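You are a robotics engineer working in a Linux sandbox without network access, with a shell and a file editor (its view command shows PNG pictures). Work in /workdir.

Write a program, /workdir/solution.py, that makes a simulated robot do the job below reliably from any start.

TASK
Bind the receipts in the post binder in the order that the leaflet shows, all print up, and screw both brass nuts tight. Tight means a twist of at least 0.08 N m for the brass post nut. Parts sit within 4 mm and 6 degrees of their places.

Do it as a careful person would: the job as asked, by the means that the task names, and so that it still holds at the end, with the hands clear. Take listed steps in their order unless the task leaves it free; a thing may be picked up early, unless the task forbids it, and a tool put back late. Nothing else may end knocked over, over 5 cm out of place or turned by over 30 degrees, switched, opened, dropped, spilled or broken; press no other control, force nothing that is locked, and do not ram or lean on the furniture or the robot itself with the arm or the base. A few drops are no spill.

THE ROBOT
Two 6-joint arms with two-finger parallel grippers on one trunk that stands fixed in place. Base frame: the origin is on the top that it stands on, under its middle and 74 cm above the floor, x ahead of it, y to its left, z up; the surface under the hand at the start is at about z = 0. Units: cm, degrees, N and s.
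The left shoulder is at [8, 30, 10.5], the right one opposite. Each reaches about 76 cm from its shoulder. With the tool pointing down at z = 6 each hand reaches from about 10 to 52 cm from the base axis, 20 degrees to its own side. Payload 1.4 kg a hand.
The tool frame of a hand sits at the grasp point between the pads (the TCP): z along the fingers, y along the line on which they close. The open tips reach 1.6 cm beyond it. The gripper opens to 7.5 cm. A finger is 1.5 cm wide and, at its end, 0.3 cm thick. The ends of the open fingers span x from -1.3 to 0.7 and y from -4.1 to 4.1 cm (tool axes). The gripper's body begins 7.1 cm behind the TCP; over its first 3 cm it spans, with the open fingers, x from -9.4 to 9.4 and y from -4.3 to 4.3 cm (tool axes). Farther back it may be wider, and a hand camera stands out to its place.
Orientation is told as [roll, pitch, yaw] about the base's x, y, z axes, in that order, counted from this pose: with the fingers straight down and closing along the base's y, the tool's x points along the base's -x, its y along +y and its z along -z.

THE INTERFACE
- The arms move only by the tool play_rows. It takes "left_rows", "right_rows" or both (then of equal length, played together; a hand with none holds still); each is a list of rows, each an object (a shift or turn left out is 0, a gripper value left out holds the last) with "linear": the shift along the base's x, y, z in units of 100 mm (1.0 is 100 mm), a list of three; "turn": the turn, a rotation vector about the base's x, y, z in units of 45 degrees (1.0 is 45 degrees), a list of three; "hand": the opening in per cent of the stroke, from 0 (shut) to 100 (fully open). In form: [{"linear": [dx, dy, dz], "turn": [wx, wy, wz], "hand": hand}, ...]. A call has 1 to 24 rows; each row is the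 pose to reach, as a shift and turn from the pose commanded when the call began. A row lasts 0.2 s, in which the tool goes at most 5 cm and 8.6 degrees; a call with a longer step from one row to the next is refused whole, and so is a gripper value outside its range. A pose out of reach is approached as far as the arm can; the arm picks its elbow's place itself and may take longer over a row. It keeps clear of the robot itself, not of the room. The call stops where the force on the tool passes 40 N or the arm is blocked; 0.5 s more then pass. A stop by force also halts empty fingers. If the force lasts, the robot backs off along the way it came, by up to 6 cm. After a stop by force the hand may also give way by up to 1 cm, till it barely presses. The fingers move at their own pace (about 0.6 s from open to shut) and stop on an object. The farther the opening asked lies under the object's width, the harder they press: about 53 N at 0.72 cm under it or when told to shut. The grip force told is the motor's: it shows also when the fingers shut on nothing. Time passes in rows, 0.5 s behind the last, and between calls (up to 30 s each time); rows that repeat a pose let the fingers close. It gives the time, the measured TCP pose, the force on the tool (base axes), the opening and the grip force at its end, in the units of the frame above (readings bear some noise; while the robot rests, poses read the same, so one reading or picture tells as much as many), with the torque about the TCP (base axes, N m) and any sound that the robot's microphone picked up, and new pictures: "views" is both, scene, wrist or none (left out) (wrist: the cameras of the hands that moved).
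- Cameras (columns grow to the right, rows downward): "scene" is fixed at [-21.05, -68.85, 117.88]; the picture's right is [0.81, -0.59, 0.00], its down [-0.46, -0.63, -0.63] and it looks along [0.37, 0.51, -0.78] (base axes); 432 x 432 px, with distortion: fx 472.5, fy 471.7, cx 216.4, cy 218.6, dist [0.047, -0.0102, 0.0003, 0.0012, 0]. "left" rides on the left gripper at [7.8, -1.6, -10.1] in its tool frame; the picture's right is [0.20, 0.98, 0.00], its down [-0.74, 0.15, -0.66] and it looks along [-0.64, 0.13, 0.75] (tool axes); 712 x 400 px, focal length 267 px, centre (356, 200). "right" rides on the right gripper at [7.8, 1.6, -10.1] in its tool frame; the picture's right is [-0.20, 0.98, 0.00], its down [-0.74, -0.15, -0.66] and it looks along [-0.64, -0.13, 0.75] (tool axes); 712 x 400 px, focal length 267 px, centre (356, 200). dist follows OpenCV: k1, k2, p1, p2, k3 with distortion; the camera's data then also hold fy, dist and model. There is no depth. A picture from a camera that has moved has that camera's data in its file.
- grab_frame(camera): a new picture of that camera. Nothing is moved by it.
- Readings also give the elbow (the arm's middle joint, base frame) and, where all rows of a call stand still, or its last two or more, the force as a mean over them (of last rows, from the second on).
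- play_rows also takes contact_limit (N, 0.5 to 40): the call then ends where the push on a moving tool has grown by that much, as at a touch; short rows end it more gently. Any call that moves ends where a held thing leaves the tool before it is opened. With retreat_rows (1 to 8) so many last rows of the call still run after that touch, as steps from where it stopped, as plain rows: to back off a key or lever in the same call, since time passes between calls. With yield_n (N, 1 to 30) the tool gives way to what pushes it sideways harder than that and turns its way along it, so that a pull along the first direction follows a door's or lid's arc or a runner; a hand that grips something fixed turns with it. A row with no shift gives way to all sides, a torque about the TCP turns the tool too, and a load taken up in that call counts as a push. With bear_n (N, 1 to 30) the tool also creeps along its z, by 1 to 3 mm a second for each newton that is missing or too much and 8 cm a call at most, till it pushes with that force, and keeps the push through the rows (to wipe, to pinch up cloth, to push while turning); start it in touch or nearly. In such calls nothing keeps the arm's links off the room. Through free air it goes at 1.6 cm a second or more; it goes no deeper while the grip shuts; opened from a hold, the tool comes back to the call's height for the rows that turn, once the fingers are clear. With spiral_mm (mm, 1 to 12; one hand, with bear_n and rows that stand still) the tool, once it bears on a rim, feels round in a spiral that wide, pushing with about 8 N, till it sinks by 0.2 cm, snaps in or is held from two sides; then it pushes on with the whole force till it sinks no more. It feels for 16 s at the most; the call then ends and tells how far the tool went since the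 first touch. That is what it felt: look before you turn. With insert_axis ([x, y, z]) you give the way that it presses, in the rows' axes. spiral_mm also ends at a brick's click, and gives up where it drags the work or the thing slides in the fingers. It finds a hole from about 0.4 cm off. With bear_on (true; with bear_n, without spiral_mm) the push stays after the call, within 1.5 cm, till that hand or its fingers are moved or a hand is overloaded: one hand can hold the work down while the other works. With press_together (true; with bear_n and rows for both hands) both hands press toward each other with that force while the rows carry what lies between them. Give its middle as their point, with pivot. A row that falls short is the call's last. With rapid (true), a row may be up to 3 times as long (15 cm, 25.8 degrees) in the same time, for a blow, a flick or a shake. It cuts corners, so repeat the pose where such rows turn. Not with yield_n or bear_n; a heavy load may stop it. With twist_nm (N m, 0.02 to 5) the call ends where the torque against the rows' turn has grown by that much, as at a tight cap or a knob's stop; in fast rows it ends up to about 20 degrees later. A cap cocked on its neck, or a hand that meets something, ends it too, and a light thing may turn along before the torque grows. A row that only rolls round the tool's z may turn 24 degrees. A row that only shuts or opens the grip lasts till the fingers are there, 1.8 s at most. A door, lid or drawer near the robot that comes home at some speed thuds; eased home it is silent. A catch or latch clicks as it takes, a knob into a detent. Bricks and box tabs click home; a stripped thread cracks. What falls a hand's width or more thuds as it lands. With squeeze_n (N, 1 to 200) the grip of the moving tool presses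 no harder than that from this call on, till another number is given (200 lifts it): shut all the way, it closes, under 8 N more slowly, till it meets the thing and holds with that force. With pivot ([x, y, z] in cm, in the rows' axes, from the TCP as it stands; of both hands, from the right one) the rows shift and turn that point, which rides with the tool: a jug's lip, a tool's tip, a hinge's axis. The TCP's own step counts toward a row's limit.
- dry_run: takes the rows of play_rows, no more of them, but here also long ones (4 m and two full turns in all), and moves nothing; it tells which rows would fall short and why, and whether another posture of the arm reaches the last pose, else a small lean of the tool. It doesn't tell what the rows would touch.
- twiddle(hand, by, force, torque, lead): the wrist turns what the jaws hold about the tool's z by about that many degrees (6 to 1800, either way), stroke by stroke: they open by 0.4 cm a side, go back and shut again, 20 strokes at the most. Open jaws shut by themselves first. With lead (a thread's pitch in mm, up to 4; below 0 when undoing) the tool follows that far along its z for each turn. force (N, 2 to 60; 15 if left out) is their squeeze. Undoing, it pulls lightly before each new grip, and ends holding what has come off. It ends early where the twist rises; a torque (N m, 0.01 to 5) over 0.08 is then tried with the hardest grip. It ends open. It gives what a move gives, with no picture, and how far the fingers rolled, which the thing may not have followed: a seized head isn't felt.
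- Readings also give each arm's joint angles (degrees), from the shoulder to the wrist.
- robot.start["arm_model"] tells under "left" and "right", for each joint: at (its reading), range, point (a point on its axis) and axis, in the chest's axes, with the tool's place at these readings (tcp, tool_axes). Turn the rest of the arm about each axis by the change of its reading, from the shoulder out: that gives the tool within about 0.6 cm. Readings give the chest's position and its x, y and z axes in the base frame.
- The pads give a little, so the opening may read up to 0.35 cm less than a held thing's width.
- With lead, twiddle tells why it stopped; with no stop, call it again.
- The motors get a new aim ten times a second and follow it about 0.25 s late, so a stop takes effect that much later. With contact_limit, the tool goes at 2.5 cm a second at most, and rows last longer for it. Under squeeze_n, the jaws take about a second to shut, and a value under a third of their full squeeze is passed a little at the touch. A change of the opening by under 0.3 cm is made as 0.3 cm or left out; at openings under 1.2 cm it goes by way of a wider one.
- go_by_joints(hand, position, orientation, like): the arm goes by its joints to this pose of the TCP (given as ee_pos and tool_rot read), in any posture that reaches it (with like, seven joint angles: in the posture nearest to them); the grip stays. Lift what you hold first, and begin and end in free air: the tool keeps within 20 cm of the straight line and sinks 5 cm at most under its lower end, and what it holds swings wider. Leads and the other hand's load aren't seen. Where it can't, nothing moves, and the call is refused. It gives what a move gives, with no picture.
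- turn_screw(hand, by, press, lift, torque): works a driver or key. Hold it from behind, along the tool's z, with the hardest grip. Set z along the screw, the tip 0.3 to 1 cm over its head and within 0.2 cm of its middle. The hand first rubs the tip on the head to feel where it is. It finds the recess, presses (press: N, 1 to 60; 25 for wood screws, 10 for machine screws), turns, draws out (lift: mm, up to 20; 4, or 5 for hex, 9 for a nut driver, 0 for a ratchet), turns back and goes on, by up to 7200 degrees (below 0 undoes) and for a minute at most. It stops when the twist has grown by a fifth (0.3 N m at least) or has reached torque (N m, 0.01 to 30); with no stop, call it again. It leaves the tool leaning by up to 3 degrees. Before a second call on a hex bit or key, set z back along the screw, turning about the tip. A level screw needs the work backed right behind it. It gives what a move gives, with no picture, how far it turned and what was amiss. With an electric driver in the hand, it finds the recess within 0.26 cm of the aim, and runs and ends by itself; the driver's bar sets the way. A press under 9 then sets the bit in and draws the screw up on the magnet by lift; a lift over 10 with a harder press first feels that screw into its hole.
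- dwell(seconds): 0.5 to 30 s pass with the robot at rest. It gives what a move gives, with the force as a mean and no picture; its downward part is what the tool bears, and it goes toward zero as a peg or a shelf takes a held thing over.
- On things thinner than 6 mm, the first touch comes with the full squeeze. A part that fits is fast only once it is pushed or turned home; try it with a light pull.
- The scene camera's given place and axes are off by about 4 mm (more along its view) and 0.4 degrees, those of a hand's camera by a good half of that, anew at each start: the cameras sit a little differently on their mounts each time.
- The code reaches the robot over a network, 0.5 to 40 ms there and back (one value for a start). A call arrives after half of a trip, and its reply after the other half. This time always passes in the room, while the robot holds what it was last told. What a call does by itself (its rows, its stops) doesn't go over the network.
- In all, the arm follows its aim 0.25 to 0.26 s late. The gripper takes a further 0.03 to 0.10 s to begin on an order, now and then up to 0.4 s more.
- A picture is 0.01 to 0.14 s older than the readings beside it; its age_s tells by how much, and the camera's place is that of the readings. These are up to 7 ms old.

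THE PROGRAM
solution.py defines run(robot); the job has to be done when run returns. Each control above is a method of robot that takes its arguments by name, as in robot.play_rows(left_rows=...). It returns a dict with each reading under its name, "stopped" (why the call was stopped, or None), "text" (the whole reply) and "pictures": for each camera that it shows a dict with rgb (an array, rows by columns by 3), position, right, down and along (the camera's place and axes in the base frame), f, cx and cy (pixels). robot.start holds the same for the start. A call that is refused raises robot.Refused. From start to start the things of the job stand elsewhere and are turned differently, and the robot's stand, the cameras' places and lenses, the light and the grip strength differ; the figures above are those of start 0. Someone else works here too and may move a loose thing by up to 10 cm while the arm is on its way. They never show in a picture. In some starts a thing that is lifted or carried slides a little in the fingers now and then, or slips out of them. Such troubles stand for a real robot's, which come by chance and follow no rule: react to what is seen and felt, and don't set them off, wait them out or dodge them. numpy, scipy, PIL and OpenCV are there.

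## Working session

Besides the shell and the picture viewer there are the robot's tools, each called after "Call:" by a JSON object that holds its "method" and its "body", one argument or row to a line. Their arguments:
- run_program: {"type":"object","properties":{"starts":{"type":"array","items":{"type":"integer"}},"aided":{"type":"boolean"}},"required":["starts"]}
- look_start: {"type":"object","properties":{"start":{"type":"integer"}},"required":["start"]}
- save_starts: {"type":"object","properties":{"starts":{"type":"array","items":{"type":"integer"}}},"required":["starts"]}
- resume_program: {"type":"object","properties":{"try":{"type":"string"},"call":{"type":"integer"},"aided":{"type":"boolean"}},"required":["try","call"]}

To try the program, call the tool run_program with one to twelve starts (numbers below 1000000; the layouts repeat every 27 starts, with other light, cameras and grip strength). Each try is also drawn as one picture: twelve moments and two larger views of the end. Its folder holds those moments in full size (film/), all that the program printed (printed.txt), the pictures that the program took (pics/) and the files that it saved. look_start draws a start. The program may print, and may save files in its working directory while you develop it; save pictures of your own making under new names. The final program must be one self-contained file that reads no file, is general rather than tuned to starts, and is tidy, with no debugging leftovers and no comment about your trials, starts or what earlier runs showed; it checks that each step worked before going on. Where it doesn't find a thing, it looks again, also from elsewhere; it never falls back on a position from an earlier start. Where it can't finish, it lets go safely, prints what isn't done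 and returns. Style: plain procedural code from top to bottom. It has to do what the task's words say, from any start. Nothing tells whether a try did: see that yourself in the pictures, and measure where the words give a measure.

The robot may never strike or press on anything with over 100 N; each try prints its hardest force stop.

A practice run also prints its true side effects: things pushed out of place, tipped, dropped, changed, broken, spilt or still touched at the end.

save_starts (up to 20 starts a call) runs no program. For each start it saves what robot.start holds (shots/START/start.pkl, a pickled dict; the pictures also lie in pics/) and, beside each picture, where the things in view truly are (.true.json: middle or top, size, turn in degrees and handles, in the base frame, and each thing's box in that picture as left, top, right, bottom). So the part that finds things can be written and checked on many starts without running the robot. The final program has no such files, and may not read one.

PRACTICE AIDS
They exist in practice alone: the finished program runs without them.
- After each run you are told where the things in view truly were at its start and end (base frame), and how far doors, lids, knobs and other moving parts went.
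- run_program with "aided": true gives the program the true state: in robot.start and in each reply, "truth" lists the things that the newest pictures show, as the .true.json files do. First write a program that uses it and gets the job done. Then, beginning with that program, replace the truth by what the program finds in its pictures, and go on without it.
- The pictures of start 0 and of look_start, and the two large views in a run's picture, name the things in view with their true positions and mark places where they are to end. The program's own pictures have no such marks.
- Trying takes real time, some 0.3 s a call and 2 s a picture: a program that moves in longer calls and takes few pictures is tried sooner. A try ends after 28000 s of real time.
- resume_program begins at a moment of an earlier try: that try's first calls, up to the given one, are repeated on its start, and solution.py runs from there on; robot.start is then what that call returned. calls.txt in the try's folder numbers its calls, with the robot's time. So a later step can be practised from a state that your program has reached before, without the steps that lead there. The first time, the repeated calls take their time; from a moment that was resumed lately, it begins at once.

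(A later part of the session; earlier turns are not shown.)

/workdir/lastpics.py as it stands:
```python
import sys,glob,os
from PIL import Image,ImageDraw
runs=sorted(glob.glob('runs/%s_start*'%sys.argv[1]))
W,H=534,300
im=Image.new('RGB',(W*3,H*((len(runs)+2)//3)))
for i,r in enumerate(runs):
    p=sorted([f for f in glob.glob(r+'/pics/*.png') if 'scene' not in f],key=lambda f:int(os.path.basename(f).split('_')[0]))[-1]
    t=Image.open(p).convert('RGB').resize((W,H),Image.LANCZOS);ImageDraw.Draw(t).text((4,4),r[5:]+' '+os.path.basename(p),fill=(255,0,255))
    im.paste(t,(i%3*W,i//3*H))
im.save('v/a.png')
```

Call:
{"method": "run_program", "body": {
  "starts": [864,868,869,870,871,875,879,880,883,885,887,889]
}}

```text
start 864: the program ran to its end; ended at 1815 s after 868 calls; force stops 0; side effects: none; picture: runs/059_start864/film.png
truly, at the start (base frame, cm): green tab card middle [24.2, 39.5, 1.4], turned 9.0 degrees; green banded receipt bundle middle [39.1, -38.7, 0.5], turned 35.0 degrees; orange tab card middle [47.6, 31.4, 1.4], turned -11.0 degrees; orange banded receipt bundle middle [22.5, -25.1, 0.5], turned 23.0 degrees; blue tab card middle [26.8, 22.5, 1.4], turned 9.0 degrees; blue banded receipt bundle middle [61.9, -27.4, 0.5], turned 103.0 degrees; red tab card middle [46.0, 23.0, 1.4], turned -11.0 degrees; red banded receipt bundle middle [17.6, 0.3, 0.5], turned -56.0 degrees; yellow tab card middle [25.5, 31.0, 1.4], turned 9.0 degrees; yellow banded receipt bundle middle [41.6, -14.4, 0.5], turned 10.0 degrees; binder front cover middle [48.5, 40.0, 1.6], turned -11.0 degrees; steel clamp strip middle [49.0, -3.0, 1.6], turned -117.0 degrees; brass post nut middle [45.6, -24.4, 0.7], turned -151.0 degrees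; brass post nut middle [37.8, -26.4, 0.7], turned -145.0 degrees; card rest middle [46.9, 31.6, 0.7], turned -101.0 degrees; card rest middle [24.8, 30.9, 0.7], turned -81.0 degrees
truly, at the end (base frame, cm): green banded receipt bundle middle [31.7, 2.9, 1.3], turned -97.0 degrees; orange banded receipt bundle middle [31.6, 2.9, 2.4], turned -97.0 degrees; blue banded receipt bundle middle [31.6, 2.9, 3.5], turned -97.0 degrees; red banded receipt bundle middle [31.6, 3.0, 4.6], turned -97.0 degrees; yellow banded receipt bundle middle [31.7, 3.0, 5.7], turned -97.0 degrees; binder front cover middle [31.6, 3.0, 6.4], turned -97.0 degrees; steel clamp strip middle [33.3, 2.8, 6.9], turned -97.0 degrees; brass post nut middle [32.9, -1.2, 8.0], turned -16.0 degrees; brass post nut middle [33.8, 6.7, 8.0], turned 18.0 degrees; small black stamp middle [23.0, 51.5, 2.9], turned -83.0 degrees; small red stamp middle [30.5, 51.5, 2.9], turned -83.0 degrees; black gear middle [25.5, -58.0, 1.0], turned -90.0 degrees; card rest middle [24.8, 30.9, 0.7], turned -81.0 degrees; small blue stamp middle [30.5, 58.5, 2.9], turned -90.0 degrees; blue gear middle [33.5, -58.0, 0.9], turned -90.0 degrees; small stamp wheel middle [45.0, 55.5, 1.5], turned -70.0 degrees
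orange bundle - the fingers do not get down beside it
cover - the holes do not find the studs
The receipts are bound and both nuts are tight.

start 868: the program ran to its end; ended at 1470 s after 667 calls; force stops 0; side effects: none; picture: runs/059_start868/film.png
truly, at the start (base frame, cm): green tab card middle [25.5, 22.0, 1.4], turned -8.0 degrees; green banded receipt bundle middle [41.2, -57.6, 0.5], turned -161.0 degrees; orange tab card middle [47.2, 14.2, 1.4], turned -1.0 degrees; orange banded receipt bundle middle [27.7, -37.0, 0.5], turned 11.0 degrees; blue tab card middle [23.1, 4.9, 1.4], turned -8.0 degrees; blue banded receipt bundle middle [16.6, -46.1, 0.5], turned 177.0 degrees; red tab card middle [47.0, 5.6, 1.4], turned -1.0 degrees; red banded receipt bundle middle [16.4, -14.7, 0.5], turned 128.0 degrees; yellow tab card middle [24.3, 13.5, 1.4], turned -8.0 degrees; yellow banded receipt bundle middle [47.2, -26.6, 0.5], turned -61.0 degrees; binder front cover middle [46.6, 22.8, 1.6], turned -1.0 degrees; steel clamp strip middle [41.3, -10.1, 1.6], turned -62.0 degrees; brass post nut middle [51.1, -41.7, 0.7], turned 21.0 degrees; brass post nut middle [37.7, -37.3, 0.7], turned 175.0 degrees; small red stamp middle [30.5, 36.5, 2.9], turned -83.0 degrees; small stamp wheel middle [45.0, 40.5, 1.5], turned -70.0 degrees
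truly, at the end (base frame, cm): green tab card middle [32.3, -12.7, 0.8], turned -90.0 degrees; green banded receipt bundle middle [32.3, -12.0, 1.3], turned -90.0 degrees; orange tab card middle [32.3, -12.6, 1.9], turned -90.0 degrees; orange banded receipt bundle middle [32.4, -11.9, 2.4], turned -90.0 degrees; blue tab card middle [32.4, -12.7, 3.0], turned -91.0 degrees; blue banded receipt bundle middle [32.4, -11.9, 3.5], turned -90.0 degrees; red banded receipt bundle middle [32.3, -12.0, 4.6], turned -90.0 degrees; yellow tab card middle [32.3, -12.6, 5.1], turned -90.0 degrees; yellow banded receipt bundle middle [32.3, -12.0, 5.7], turned -90.0 degrees; binder front cover middle [32.4, -11.9, 6.4], turned -90.0 degrees; steel clamp strip middle [34.1, -11.9, 6.9], turned 90.0 degrees; brass post nut middle [34.1, -7.9, 8.0], turned -14.0 degrees; small black stamp middle [23.0, 36.5, 2.9], turned -83.0 degrees; small orange stamp middle [23.0, 43.5, 2.9], turned -90.0 degrees; small red stamp middle [30.5, 36.5, 2.9], turned -83.0 degrees; small blue stamp middle [30.5, 43.5, 2.9], turned -90.0 degrees
The receipts are bound and both nuts are tight.

start 869: the program ran to its end; ended at 1380 s after 673 calls; force stops 0; side effects: none; picture: runs/059_start869/film.png
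truly, at the start (base frame, cm): green tab card middle [14.9, 61.0, 1.4], turned 23.0 degrees; green banded receipt bundle middle [48.3, -2.1, 0.5], turned -109.0 degrees; orange tab card middle [47.2, 51.8, 1.4], turned 0.0 degrees; orange banded receipt bundle middle [16.9, 11.4, 0.5], turned 12.0 degrees; blue tab card middle [21.6, 45.1, 1.4], turned 23.0 degrees; blue banded receipt bundle middle [33.4, -4.5, 0.5], turned -70.0 degrees; red tab card middle [47.2, 43.2, 1.4], turned 0.0 degrees; red banded receipt bundle middle [19.1, -10.2, 0.5], turned 140.0 degrees; yellow tab card middle [18.3, 53.1, 1.4], turned 23.0 degrees; yellow banded receipt bundle middle [42.5, 12.3, 0.5], turned 9.0 degrees; binder front cover middle [46.5, 60.4, 1.6], turned 0.0 degrees; steel clamp strip middle [40.6, 31.4, 1.6], turned -89.0 degrees; brass post nut middle [61.0, 2.0, 0.7], turned 165.0 degrees; brass post nut middle [51.4, -14.3, 0.7], turned -101.0 degrees; bar rest middle [40.6, 31.4, 0.7], turned -89.0 degrees; binder back board middle [32.5, 27.4, 4.1], turned -90.0 degrees
truly, at the end (base frame, cm): green tab card middle [32.6, 27.0, 0.8], turned -92.0 degrees; green banded receipt bundle middle [32.5, 27.7, 1.3], turned -92.0 degrees; orange tab card middle [32.5, 27.1, 1.9], turned -92.0 degrees; orange banded receipt bundle middle [32.5, 27.7, 2.4], turned -93.0 degrees; blue tab card middle [32.5, 27.1, 3.0], turned -92.0 degrees; blue banded receipt bundle middle [32.5, 27.8, 3.5], turned -92.0 degrees; red tab card middle [32.5, 27.0, 4.0], turned -93.0 degrees; red banded receipt bundle middle [32.5, 27.8, 4.6], turned -92.0 degrees; yellow tab card middle [32.5, 27.0, 5.1], turned -92.0 degrees; yellow banded receipt bundle middle [32.5, 27.7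, 5.7], turned -92.0 degrees; binder front cover middle [32.5, 27.7, 6.4], turned -92.0 degrees; steel clamp strip middle [34.2, 27.6, 6.9], turned 88.0 degrees; brass post nut middle [34.1, 23.7, 8.0], turned 174.0 degrees; brass post nut middle [34.4, 31.7, 8.0], turned -94.0 degrees; black gear middle [25.5, -33.0, 1.0], turned -90.0 degrees; card rest middle [17.6, 52.8, 0.7], turned -67.0 degrees
second nut - another grip is needed
The receipts are bound and both nuts are tight.

start 870: the program ran to its end; ended at 1613 s after 730 calls; force stops 0; side effects: none; picture: runs/059_start870/film.png
truly, at the start (base frame, cm): green tab card middle [29.1, 51.7, 1.4], turned -6.0 degrees; green banded receipt bundle middle [38.5, -18.3, 0.5], turned -9.0 degrees; orange tab card middle [47.1, 43.2, 1.4], turned 0.0 degrees; orange banded receipt bundle middle [53.9, -8.7, 0.5], turned -175.0 degrees; blue tab card middle [27.3, 34.6, 1.4], turned -6.0 degrees; blue banded receipt bundle middle [11.8, -11.8, 0.5], turned 100.0 degrees; red tab card middle [47.0, 34.6, 1.4], turned 0.0 degrees; red banded receipt bundle middle [14.0, 4.6, 0.5], turned 114.0 degrees; yellow tab card middle [28.2, 43.2, 1.4], turned -6.0 degrees; yellow banded receipt bundle middle [44.7, 3.6, 0.5], turned -176.0 degrees; binder front cover middle [46.4, 51.8, 1.6], turned 0.0 degrees; steel clamp strip middle [41.7, 14.3, 1.6], turned -72.0 degrees; brass post nut middle [30.5, -5.5, 0.7], turned -70.0 degrees; binder back board middle [32.5, 17.4, 4.1], turned -90.0 degrees; bar rest middle [41.7, 14.3, 0.7], turned -72.0 degrees; card rest middle [46.4, 43.2, 0.7], turned -90.0 degrees
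truly, at the end (base frame, cm): green tab card middle [32.5, 16.9, 0.8], turned -92.0 degrees; green banded receipt bundle middle [32.5, 17.6, 1.3], turned -92.0 degrees; orange tab card middle [32.5, 17.0, 1.9], turned -92.0 degrees; orange banded receipt bundle middle [32.5, 17.7, 2.4], turned -93.0 degrees; blue tab card middle [32.4, 16.9, 3.0], turned -92.0 degrees; blue banded receipt bundle middle [32.5, 17.8, 3.5], turned -92.0 degrees; red tab card middle [32.5, 17.0, 4.0], turned -92.0 degrees; red banded receipt bundle middle [32.5, 17.7, 4.6], turned -92.0 degrees; yellow tab card middle [32.4, 16.9, 5.1], turned -92.0 degrees; yellow banded receipt bundle middle [32.5, 17.6, 5.7], turned -92.0 degrees; binder front cover middle [32.5, 17.7, 6.4], turned -91.0 degrees; steel clamp strip middle [34.2, 17.6, 6.9], turned -92.0 degrees; brass post nut middle [34.1, 13.6, 8.0], turned -112.0 degrees; brass post nut middle [34.3, 21.6, 8.0], turned -123.0 degrees; black gear middle [25.5, -43.0, 1.0], turned -90.0 degrees; blue gear middle [33.5, -43.0, 0.9], turned -90.0 degrees
The receipts are bound and both nuts are tight.

start 871: the program ran to its end; ended at 1479 s after 671 calls; force stops 0; side effects: none; picture: runs/059_start871/film.png
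truly, at the start (base frame, cm): green tab card middle [20.1, 49.8, 1.4], turned 3.0 degrees; green banded receipt bundle middle [17.9, -15.5, 0.5], turned -49.0 degrees; orange tab card middle [46.7, 43.2, 1.4], turned -5.0 degrees; orange banded receipt bundle middle [22.9, -3.7, 0.5], turned 174.0 degrees; blue tab card middle [21.1, 32.6, 1.4], turned 3.0 degrees; blue banded receipt bundle middle [35.8, -17.1, 0.5], turned 167.0 degrees; red tab card middle [46.0, 34.7, 1.4], turned -5.0 degrees; red banded receipt bundle middle [14.5, 11.7, 0.5], turned 42.0 degrees; yellow tab card middle [20.6, 41.2, 1.4], turned 3.0 degrees; yellow banded receipt bundle middle [45.8, 6.9, 0.5], turned -28.0 degrees; binder front cover middle [46.8, 51.9, 1.6], turned -5.0 degrees; steel clamp strip middle [45.1, 23.0, 1.6], turned -56.0 degrees; brass post nut middle [36.9, -3.7, 0.7], turned 48.0 degrees; brass post nut middle [46.5, -3.5, 0.7], turned 163.0 degrees; bar rest middle [45.1, 23.0, 0.7], turned -56.0 degrees; binder back board middle [32.5, 17.4, 4.1], turned -90.0 degrees
truly, at the end (base frame, cm): green tab card middle [32.5, 17.1, 0.8], turned -92.0 degrees; green banded receipt bundle middle [32.5, 17.8, 1.3], turned -92.0 degrees; orange tab card middle [32.5, 17.0, 1.9], turned -93.0 degrees; orange banded receipt bundle middle [32.6, 17.8, 2.4], turned -92.0 degrees; blue tab card middle [32.5, 17.1, 3.0], turned -92.0 degrees; blue banded receipt bundle middle [32.6, 17.8, 3.5], turned -93.0 degrees; red tab card middle [32.6, 17.0, 4.0], turned -93.0 degrees; red banded receipt bundle middle [32.5, 17.8, 4.6], turned -93.0 degrees; yellow tab card middle [32.5, 17.0, 5.1], turned -92.0 degrees; yellow banded receipt bundle middle [32.5, 17.7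, 5.7], turned -92.0 degrees; binder front cover middle [32.6, 17.8, 6.4], turned -92.0 degrees; steel clamp strip middle [34.3, 17.6, 6.9], turned -93.0 degrees; brass post nut middle [34.1, 13.7, 8.0], turned 92.0 degrees; brass post nut middle [34.5, 21.7, 8.0], turned -164.0 degrees; black gear middle [25.5, -43.0, 1.0], turned -90.0 degrees; card rest middle [19.9, 41.1, 0.7], turned -87.0 degrees
The receipts are bound and both nuts are tight.

start 875: the program ran to its end; ended at 1459 s after 669 calls; force stops 0; side effects: none; picture: runs/059_start875/film.png
truly, at the start (base frame, cm): green tab card middle [15.4, 65.0, 1.4], turned 12.0 degrees; green banded receipt bundle middle [44.4, 18.1, 0.5], turned -138.0 degrees; orange tab card middle [47.8, 64.4, 1.4], turned -9.0 degrees; orange banded receipt bundle middle [28.1, 14.7, 0.5], turned 0.0 degrees; blue tab card middle [19.1, 48.2, 1.4], turned 12.0 degrees; blue banded receipt bundle middle [59.7, -4.3, 0.5], turned 79.0 degrees; red tab card middle [46.4, 55.9, 1.4], turned -9.0 degrees; red banded receipt bundle middle [20.3, 26.8, 0.5], turned -11.0 degrees; yellow tab card middle [17.2, 56.6, 1.4], turned 12.0 degrees; yellow banded receipt bundle middle [29.5, 6.3, 0.5], turned -4.0 degrees; binder front cover middle [48.5, 73.0, 1.6], turned -9.0 degrees; steel clamp strip middle [48.2, 37.4, 1.6], turned -114.0 degrees; brass post nut middle [43.4, -1.4, 0.7], turned -142.0 degrees; blue gear middle [33.5, -23.0, 0.9], turned -90.0 degrees; binder back board middle [32.5, 37.4, 4.1], turned -90.0 degrees; bar rest middle [48.2, 37.4, 0.7], turned -114.0 degrees
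truly, at the end (base frame, cm): green tab card middle [32.3, 37.3, 0.8], turned -90.0 degrees; green banded receipt bundle middle [32.4, 38.0, 1.3], turned -91.0 degrees; orange tab card middle [32.4, 37.3, 1.9], turned -90.0 degrees; orange banded receipt bundle middle [32.3, 38.0, 2.4], turned -90.0 degrees; blue tab card middle [32.4, 37.3, 3.0], turned -90.0 degrees; blue banded receipt bundle middle [32.3, 38.0, 3.5], turned -91.0 degrees; red tab card middle [32.4, 37.3, 4.0], turned -90.0 degrees; red banded receipt bundle middle [32.3, 38.0, 4.6], turned -90.0 degrees; yellow tab card middle [32.4, 37.3, 5.1], turned -91.0 degrees; yellow banded receipt bundle middle [32.4, 38.1, 5.7], turned -91.0 degrees; binder front cover middle [32.3, 38.0, 6.4], turned -90.0 degrees; steel clamp strip middle [34.1, 38.0, 6.9], turned -91.0 degrees; brass post nut middle [34.1, 42.0, 8.0], turned 8.0 degrees; brass post nut middle [34.0, 34.0, 8.0], turned 9.0 degrees; black gear middle [25.5, -23.0, 1.0], turned -90.0 degrees; card rest middle [16.5, 56.4, 0.7], turned -78.0 degrees
blue bundle - the fingers do not get down beside it
The receipts are bound and both nuts are tight.

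start 879: the program ran to its end; ended at 2025 s after 1038 calls; force stops 0; side effects: none; picture: runs/059_start879/film.png
truly, at the start (base frame, cm): green tab card middle [24.1, 33.6, 1.4], turned -4.0 degrees; green banded receipt bundle middle [42.6, -31.3, 0.5], turned -79.0 degrees; orange tab card middle [47.2, 22.8, 1.4], turned -1.0 degrees; orange banded receipt bundle middle [28.5, -23.7, 0.5], turned 13.0 degrees; blue tab card middle [22.8, 16.4, 1.4], turned -4.0 degrees; blue banded receipt bundle middle [24.2, -41.1, 0.5], turned 129.0 degrees; red tab card middle [47.1, 14.2, 1.4], turned -1.0 degrees; red banded receipt bundle middle [22.1, -1.2, 0.5], turned -70.0 degrees; yellow tab card middle [23.5, 25.0, 1.4], turned -4.0 degrees; yellow banded receipt bundle middle [45.5, -17.8, 0.5], turned -2.0 degrees; binder front cover middle [46.7, 31.5, 1.6], turned -1.0 degrees; steel clamp strip middle [46.2, -6.4, 1.6], turned -109.0 degrees; brass post nut middle [54.6, -29.0, 0.7], turned 0.0 degrees; brass post nut middle [59.5, -31.9, 0.7], turned -109.0 degrees; card rest middle [46.5, 22.9, 0.7], turned -91.0 degrees; card rest middle [22.8, 25.0, 0.7], turned -94.0 degrees
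truly, at the end (base frame, cm): 
first nut - it is not over the stud
second nut - the fingers missed it
second nut - another grip is needed
second nut - a move was stopped
second nut - it is not where it was
second nut - the fingers missed it
second nut - the fingers missed it
second nut - the fingers missed it
second nut - the fingers missed it
second nut - the fingers missed it
second nut - the fingers missed it
second nut - it does not find the stud
second nut - it does not find the stud
Not done: second nut is not on the posts

start 880: the program ran to its end; ended at 1715 s after 842 calls; force stops 0; side effects: none; picture: runs/059_start880/film.png
truly, at the start (base frame, cm): green tab card middle [27.0, 30.9, 1.4], turned -25.0 degrees; green banded receipt bundle middle [48.6, -26.6, 0.5], turned -97.0 degrees; orange tab card middle [47.8, 23.6, 1.4], turned -9.0 degrees; orange banded receipt bundle middle [23.5, -25.9, 0.5], turned -16.0 degrees; blue tab card middle [19.8, 15.3, 1.4], turned -25.0 degrees; blue banded receipt bundle middle [32.8, -45.3, 0.5], turned -98.0 degrees; red tab card middle [46.5, 15.1, 1.4], turned -9.0 degrees; red banded receipt bundle middle [15.3, -7.2, 0.5], turned -63.0 degrees; yellow tab card middle [23.4, 23.1, 1.4], turned -25.0 degrees; yellow banded receipt bundle middle [53.2, -42.0, 0.5], turned 9.0 degrees; binder front cover middle [48.4, 32.2, 1.6], turned -9.0 degrees; steel clamp strip middle [43.2, -1.1, 1.6], turned -100.0 degrees; brass post nut middle [41.6, -15.4, 0.7], turned -98.0 degrees; brass post nut middle [25.1, -3.4, 0.7], turned 5.0 degrees; card rest middle [47.1, 23.7, 0.7], turned -99.0 degrees; card rest middle [22.8, 23.4, 0.7], turned -115.0 degrees
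truly, at the end (base frame, cm): green tab card middle [32.2, -2.5, 0.8], turned -89.0 degrees; green banded receipt bundle middle [32.2, -1.9, 1.3], turned -89.0 degrees; orange tab card middle [32.2, -2.5, 1.9], turned -89.0 degrees; orange banded receipt bundle middle [32.1, -1.9, 2.4], turned -89.0 degrees; blue banded receipt bundle middle [32.2, -1.9, 3.5], turned -89.0 degrees; red tab card middle [32.2, -2.5, 4.0], turned -89.0 degrees; red banded receipt bundle middle [32.2, -1.9, 4.6], turned -89.0 degrees; yellow tab card middle [32.3, -2.5, 5.1], turned -89.0 degrees; yellow banded receipt bundle middle [32.3, -1.9, 5.7], turned -89.0 degrees; binder front cover middle [32.2, -1.8, 6.4], turned -89.0 degrees; steel clamp strip middle [33.9, -1.8, 6.9], turned -89.0 degrees; brass post nut middle [33.8, 2.2, 8.0], turned -62.0 degrees; brass post nut middle [34.0, -5.8, 8.0], turned 154.0 degrees; small black stamp middle [23.0, 46.5, 2.9], turned -83.0 degrees; small orange stamp middle [23.0, 53.5, 2.9], turned -90.0 degrees; small red stamp middle [30.5, 46.5, 2.9], turned -83.0 degrees
green bundle - the fingers missed it
first nut - it does not find the stud
The receipts are bound and both nuts are tight.

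start 883: the program ran to its end; ended at 1698 s after 856 calls; force stops 0; side effects: none; picture: runs/059_start883/film.png
truly, at the start (base frame, cm): green tab card middle [27.9, 33.2, 1.4], turned -27.0 degrees; green banded receipt bundle middle [39.3, -29.8, 0.5], turned 16.0 degrees; orange tab card middle [47.2, 21.8, 1.4], turned 0.0 degrees; orange banded receipt bundle middle [20.9, -23.2, 0.5], turned -46.0 degrees; blue tab card middle [20.1, 17.9, 1.4], turned -27.0 degrees; blue banded receipt bundle middle [20.0, -42.6, 0.5], turned 2.0 degrees; red tab card middle [47.2, 13.2, 1.4], turned 0.0 degrees; red banded receipt bundle middle [16.6, -8.3, 0.5], turned -1.0 degrees; yellow tab card middle [24.0, 25.6, 1.4], turned -27.0 degrees; yellow banded receipt bundle middle [44.0, -17.8, 0.5], turned 158.0 degrees; binder front cover middle [46.5, 30.4, 1.6], turned 0.0 degrees; steel clamp strip middle [46.5, -2.1, 1.6], turned -92.0 degrees; brass post nut middle [32.0, -40.4, 0.7], turned -153.0 degrees; brass post nut middle [57.1, -36.4, 0.7], turned 144.0 degrees; card rest middle [46.5, 21.8, 0.7], turned -90.0 degrees; card rest middle [23.4, 25.9, 0.7], turned -117.0 degrees
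truly, at the end (base frame, cm): green tab card middle [32.4, -2.6, 0.8], turned -92.0 degrees; green banded receipt bundle middle [32.4, -2.1, 1.3], turned -92.0 degrees; orange tab card middle [32.5, -2.6, 1.9], turned -92.0 degrees; orange banded receipt bundle middle [32.5, -2.1, 2.4], turned -92.0 degrees; blue tab card middle [32.5, -2.6, 3.0], turned -92.0 degrees; blue banded receipt bundle middle [32.5, -2.1, 3.5], turned -92.0 degrees; red banded receipt bundle middle [32.4, -1.9, 4.6], turned -92.0 degrees; yellow tab card middle [32.4, -2.8, 5.1], turned -92.0 degrees; yellow banded receipt bundle middle [32.4, -2.1, 5.7], turned -92.0 degrees; binder front cover middle [32.4, -2.0, 6.4], turned -92.0 degrees; steel clamp strip middle [34.1, -2.1, 6.9], turned -92.0 degrees; brass post nut middle [34.3, 1.9, 8.0], turned 158.0 degrees; brass post nut middle [34.1, -6.1, 8.0], turned -169.0 degrees; small black stamp middle [23.0, 46.5, 2.9], turned -83.0 degrees; small orange stamp middle [23.0, 53.5, 2.9], turned -90.0 degrees; small red stamp middle [30.5, 46.5, 2.9], turned -83.0 degrees
The receipts are bound and both nuts are tight.

start 885: the program ran to its end; ended at 1553 s after 767 calls; force stops 0; side effects: none; picture: runs/059_start885/film.png
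truly, at the start (base frame, cm): green tab card middle [20.9, 6.5, 1.4], turned -12.0 degrees; green banded receipt bundle middle [46.2, -46.5, 0.5], turned 0.0 degrees; orange tab card middle [47.2, 1.8, 1.4], turned 0.0 degrees; orange banded receipt bundle middle [19.7, -42.6, 0.5], turned 152.0 degrees; blue tab card middle [17.4, -10.3, 1.4], turned -12.0 degrees; blue banded receipt bundle middle [43.4, -58.7, 0.5], turned 53.0 degrees; red tab card middle [47.2, -6.8, 1.4], turned 0.0 degrees; red banded receipt bundle middle [19.2, -29.4, 0.5], turned 168.0 degrees; yellow tab card middle [19.1, -1.9, 1.4], turned -12.0 degrees; yellow banded receipt bundle middle [18.7, -60.8, 0.5], turned 32.0 degrees; binder front cover middle [46.5, 10.4, 1.6], turned 0.0 degrees; steel clamp strip middle [48.0, -30.0, 1.6], turned -74.0 degrees; brass post nut middle [55.7, -55.9, 0.7], turned 108.0 degrees; brass post nut middle [44.5, -19.8, 0.7], turned 60.0 degrees; small stamp wheel middle [45.0, 30.5, 1.5], turned -70.0 degrees; small red stamp middle [30.5, 26.5, 2.9], turned -83.0 degrees
truly, at the end (base frame, cm): orange banded receipt bundle middle [32.2, -21.9, 2.4], turned -90.0 degrees; blue banded receipt bundle middle [32.2, -21.9, 3.5], turned -90.0 degrees; red banded receipt bundle middle [32.3, -21.9, 4.6], turned -89.0 degrees; yellow banded receipt bundle middle [32.3, -21.9, 5.7], turned -90.0 degrees; binder front cover middle [32.3, -21.9, 6.4], turned -89.0 degrees; steel clamp strip middle [34.0, -21.9, 6.9], turned 91.0 degrees; brass post nut middle [33.9, -17.9, 8.0], turned 154.0 degrees; brass post nut middle [34.0, -25.9, 8.0], turned 51.0 degrees; small orange stamp middle [23.0, 33.5, 2.9], turned -90.0 degrees; small blue stamp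 middle [30.5, 33.5, 2.9], turned -90.0 degrees; small black stamp middle [23.0, 26.5, 2.9], turned -83.0 degrees; small red stamp middle [30.5, 26.5, 2.9], turned -83.0 degrees; small green stamp middle [23.0, 40.5, 2.9], turned -97.0 degrees; small yellow stamp middle [30.5, 40.5, 2.9], turned -97.0 degrees; black top knob middle [22.0, 50.0, 1.5], turned 90.0 degrees; small stamp wheel middle [45.0, 30.5, 1.5], turned -70.0 degrees
The receipts are bound and both nuts are tight.

start 887: the program ran to its end; ended at 1482 s after 728 calls; force stops 0; side effects: none; picture: runs/059_start887/film.png
truly, at the start (base frame, cm): green tab card middle [16.9, 11.6, 1.4], turned 10.0 degrees; green banded receipt bundle middle [54.0, -64.3, 0.5], turned 140.0 degrees; orange tab card middle [47.1, 2.7, 1.4], turned -1.0 degrees; orange banded receipt bundle middle [26.6, -43.5, 0.5], turned 7.0 degrees; blue tab card middle [19.9, -5.3, 1.4], turned 10.0 degrees; blue banded receipt bundle middle [35.3, -57.0, 0.5], turned -12.0 degrees; red tab card middle [46.9, -5.9, 1.4], turned -1.0 degrees; red banded receipt bundle middle [16.3, -21.5, 0.5], turned 7.0 degrees; yellow tab card middle [18.4, 3.2, 1.4], turned 10.0 degrees; yellow banded receipt bundle middle [44.4, -40.9, 0.5], turned -61.0 degrees; binder front cover middle [46.5, 11.3, 1.6], turned -1.0 degrees; steel clamp strip middle [49.3, -23.6, 1.6], turned -92.0 degrees; brass post nut middle [7.7, -53.6, 0.7], turned -84.0 degrees; brass post nut middle [46.0, -53.6, 0.7], turned -131.0 degrees; small stamp wheel middle [45.0, 30.5, 1.5], turned -70.0 degrees; small blue stamp middle [30.5, 33.5, 2.9], turned -90.0 degrees
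truly, at the end (base frame, cm): green banded receipt bundle middle [32.2, -21.7, 1.3], turned -90.0 degrees; orange tab card middle [32.2, -22.3, 1.9], turned -90.0 degrees; orange banded receipt bundle middle [32.2, -21.6, 2.4], turned -90.0 degrees; blue tab card middle [32.3, -22.4, 3.0], turned -90.0 degrees; blue banded receipt bundle middle [32.4, -21.7, 3.5], turned -90.0 degrees; red tab card middle [32.3, -22.5, 4.0], turned -90.0 degrees; red banded receipt bundle middle [32.4, -21.7, 4.6], turned -90.0 degrees; yellow tab card middle [32.3, -22.4, 5.1], turned -90.0 degrees; yellow banded receipt bundle middle [32.3, -21.7, 5.7], turned -90.0 degrees; binder front cover middle [32.3, -21.7, 6.4], turned -90.0 degrees; steel clamp strip middle [34.0, -21.7, 6.9], turned 90.0 degrees; brass post nut middle [34.0, -25.7, 8.0], turned 6.0 degrees; brass post nut middle [34.0, -17.7, 8.0], turned 38.0 degrees; small orange stamp middle [23.0, 33.5, 2.9], turned -90.0 degrees; small blue stamp middle [30.5, 33.5, 2.9], turned -90.0 degrees; small red stamp middle [30.5, 26.5, 2.9], turned -83.0 degrees
orange card - another grip is needed
The receipts are bound and both nuts are tight.

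start 889: the program ran to its end; ended at 1517 s after 855 calls; force stops 0; side effects: none; picture: runs/059_start889/film.png
truly, at the start (base frame, cm): green tab card middle [20.1, 41.6, 1.4], turned -3.0 degrees; green banded receipt bundle middle [41.9, -27.3, 0.5], turned -91.0 degrees; orange tab card middle [47.2, 36.8, 1.4], turned 0.0 degrees; orange banded receipt bundle middle [19.7, -20.7, 0.5], turned -5.0 degrees; blue tab card middle [19.0, 24.5, 1.4], turned -3.0 degrees; blue banded receipt bundle middle [56.8, -25.2, 0.5], turned 42.0 degrees; red tab card middle [47.2, 28.2, 1.4], turned 0.0 degrees; red banded receipt bundle middle [18.2, -3.9, 0.5], turned -5.0 degrees; yellow tab card middle [19.6, 33.1, 1.4], turned -3.0 degrees; yellow banded receipt bundle middle [44.7, -9.4, 0.5], turned -94.0 degrees; binder front cover middle [46.5, 45.4, 1.6], turned 0.0 degrees; steel clamp strip middle [48.0, 8.4, 1.6], turned -92.0 degrees; brass post nut middle [38.9, 6.9, 0.7], turned -153.0 degrees; brass post nut middle [37.0, -7.1, 0.7], turned 14.0 degrees; card rest middle [46.5, 36.8, 0.7], turned -90.0 degrees; binder back board middle [32.5, 12.4, 4.1], turned -90.0 degrees
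truly, at the end (base frame, cm): green tab card middle [32.4, 12.1, 0.8], turned -92.0 degrees; green banded receipt bundle middle [32.6, 12.8, 1.3], turned -92.0 degrees; orange tab card middle [32.4, 12.1, 1.9], turned -92.0 degrees; orange banded receipt bundle middle [32.4, 12.8, 2.4], turned -92.0 degrees; blue tab card middle [32.4, 12.1, 3.0], turned -92.0 degrees; blue banded receipt bundle middle [32.4, 12.8, 3.5], turned -92.0 degrees; red tab card middle [32.5, 12.1, 4.0], turned -92.0 degrees; red banded receipt bundle middle [32.4, 12.7, 4.6], turned -92.0 degrees; yellow tab card middle [32.5, 12.0, 5.1], turned -92.0 degrees; yellow banded receipt bundle middle [32.4, 12.7, 5.7], turned -92.0 degrees; binder front cover middle [32.4, 12.8, 6.4], turned -92.0 degrees; steel clamp strip middle [34.1, 12.6, 6.9], turned 88.0 degrees; brass post nut middle [34.3, 16.7, 8.0], turned 53.0 degrees; brass post nut middle [34.0, 8.7, 8.0], turned -161.0 degrees; black gear middle [25.5, -48.0, 1.0], turned -90.0 degrees; blue gear middle [33.5, -48.0, 0.9], turned -90.0 degrees
The receipts are bound and both nuts are tight.
```

```bash
cd /workdir; cmp solution.py solution_059.py && cmp solution.py runs/059_start879/solution.py && echo same; python3 lastpics.py 059; ls runs/059_start879/pics | tail -3; ls runs/059_start879/pics | wc -l; cat picseq.py
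```

```text
same
963_right.png
965_right.json
965_right.png
380
import sys,glob,os
from PIL import Image,ImageDraw
r=sys.argv[1];lo,hi=int(sys.argv[2]),int(sys.argv[3]);st=int(sys.argv[4]) if len(sys.argv)>4 else 1
ps=sorted([f for f in glob.glob('runs/'+r+'/pics/*.png') if 'scene' not in f and lo<=int(os.path.basename(f).split('_')[0])<=hi],key=lambda f:int(os.path.basename(f).split('_')[0]))[::st]
W,H=320,180;C=5
im=Image.new('RGB',(W*C,H*((len(ps)+C-1)//C)))
for i,p in enumerate(ps):
    t=Image.open(p).convert('RGB').resize((W,H),Image.LANCZOS);ImageDraw.Draw(t).text((4,4),os.path.basename(p),fill=(0,255,255))
    im.paste(t,(i%C*W,i//C*H))
im.save('v/a.png');print(len(ps))
```

View /workdir/v/a.png

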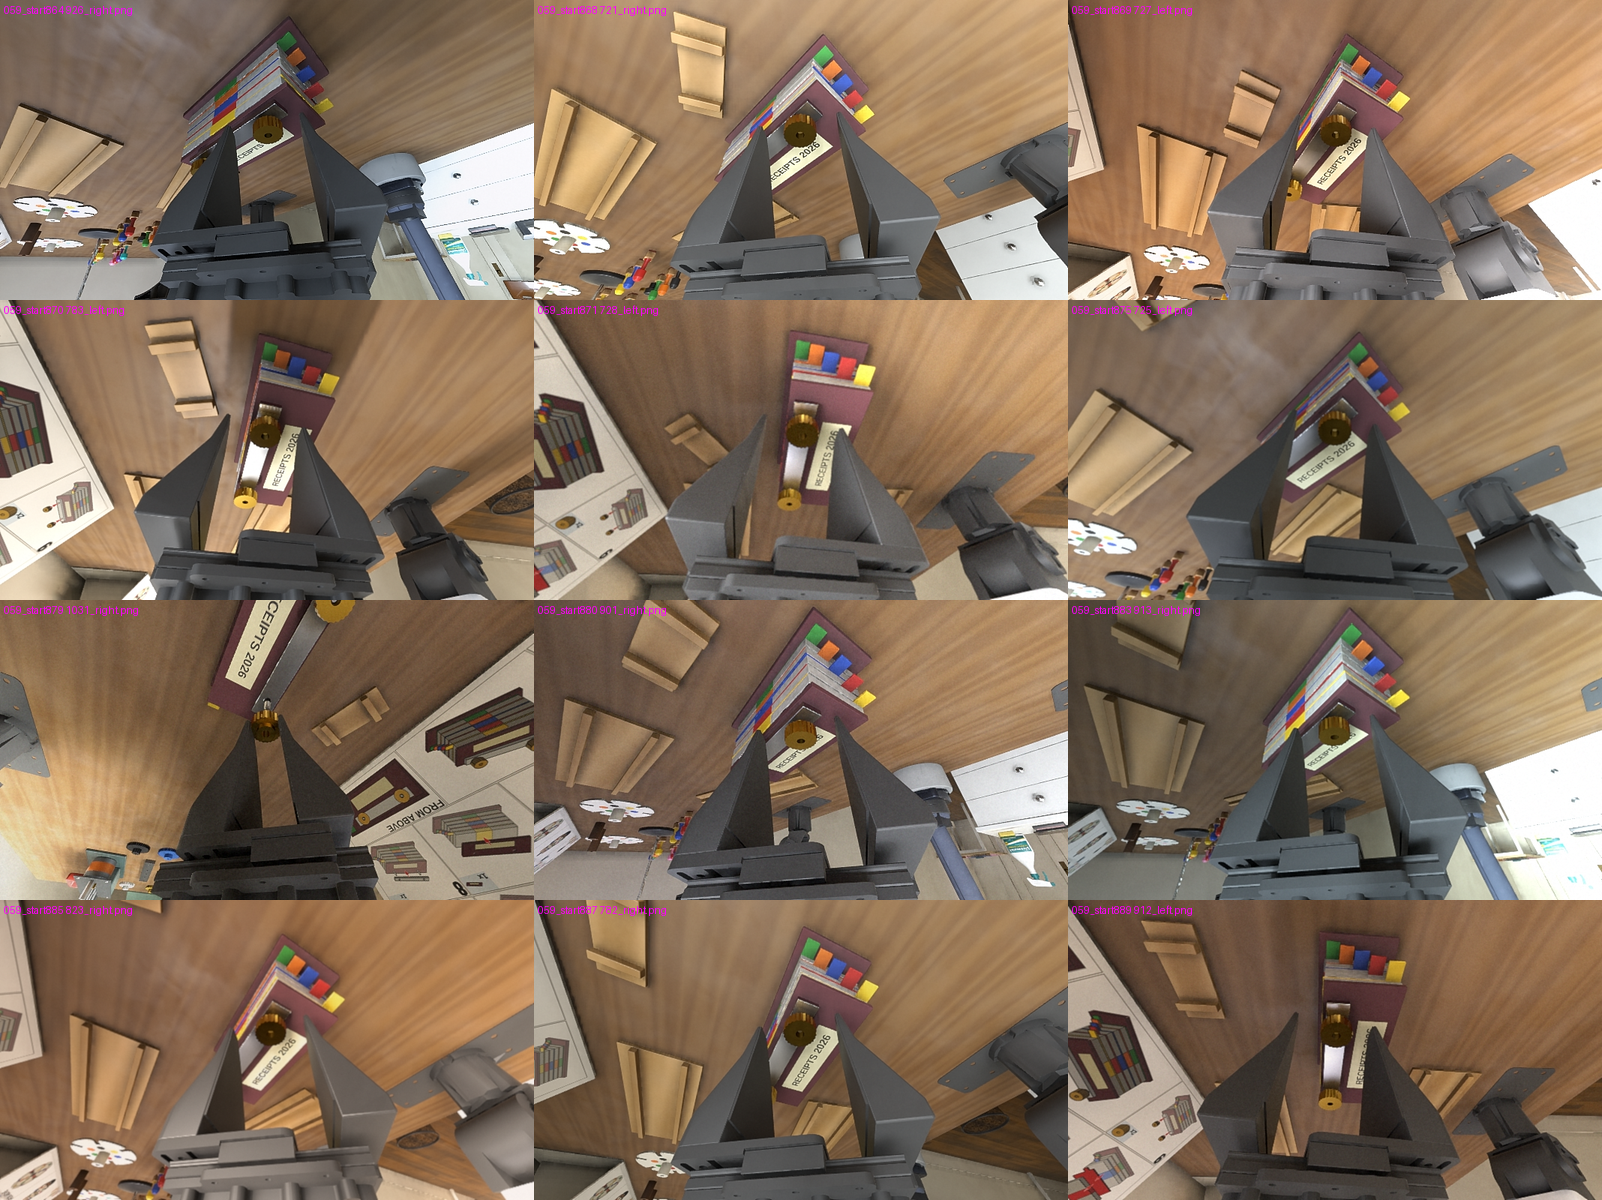

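View /workdir/runs/059_start879/film.png

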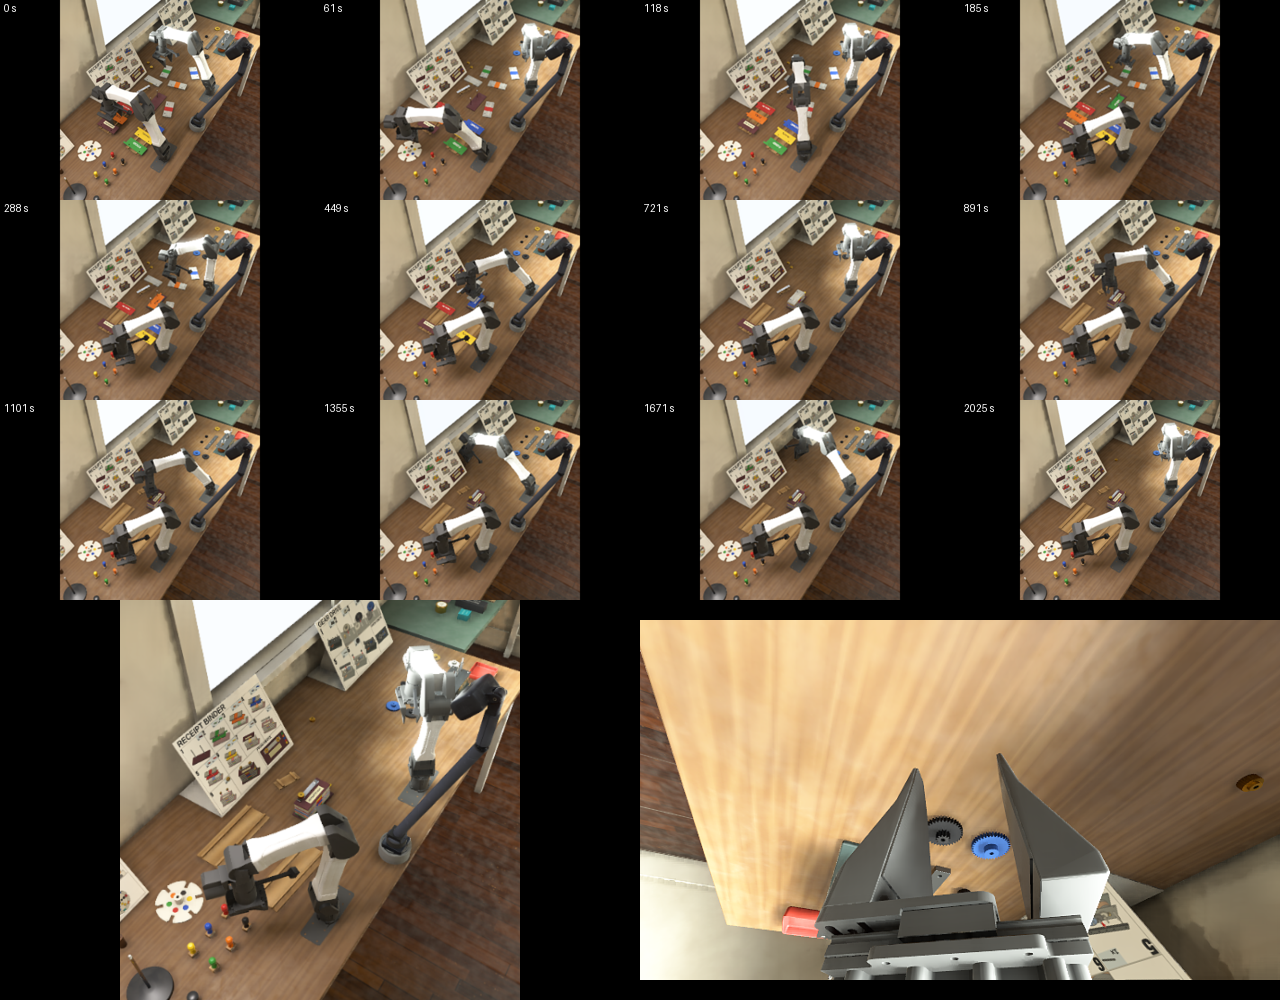

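```bash
cd /workdir && ls runs/059_start879/pics/*.png | sed 's/.*\///' | sort -n | awk -F_ '$1>640{printf "%s ",$1}'; echo; python3 picseq.py 059_start879 745 965
```

```text
646 655 663 671 680 688 697 705 714 722 728 734 741 748 759 762 768 771 782 784 786 789 793 795 800 802 804 806 808 810 812 814 816 819 821 825 828 830 832 834 837 839 842 844 847 849 852 856 869 874 876 887 893 895 905 908 920 925 938 943 945 956 959 963 965 1020 1023 1029 1031 
52
```

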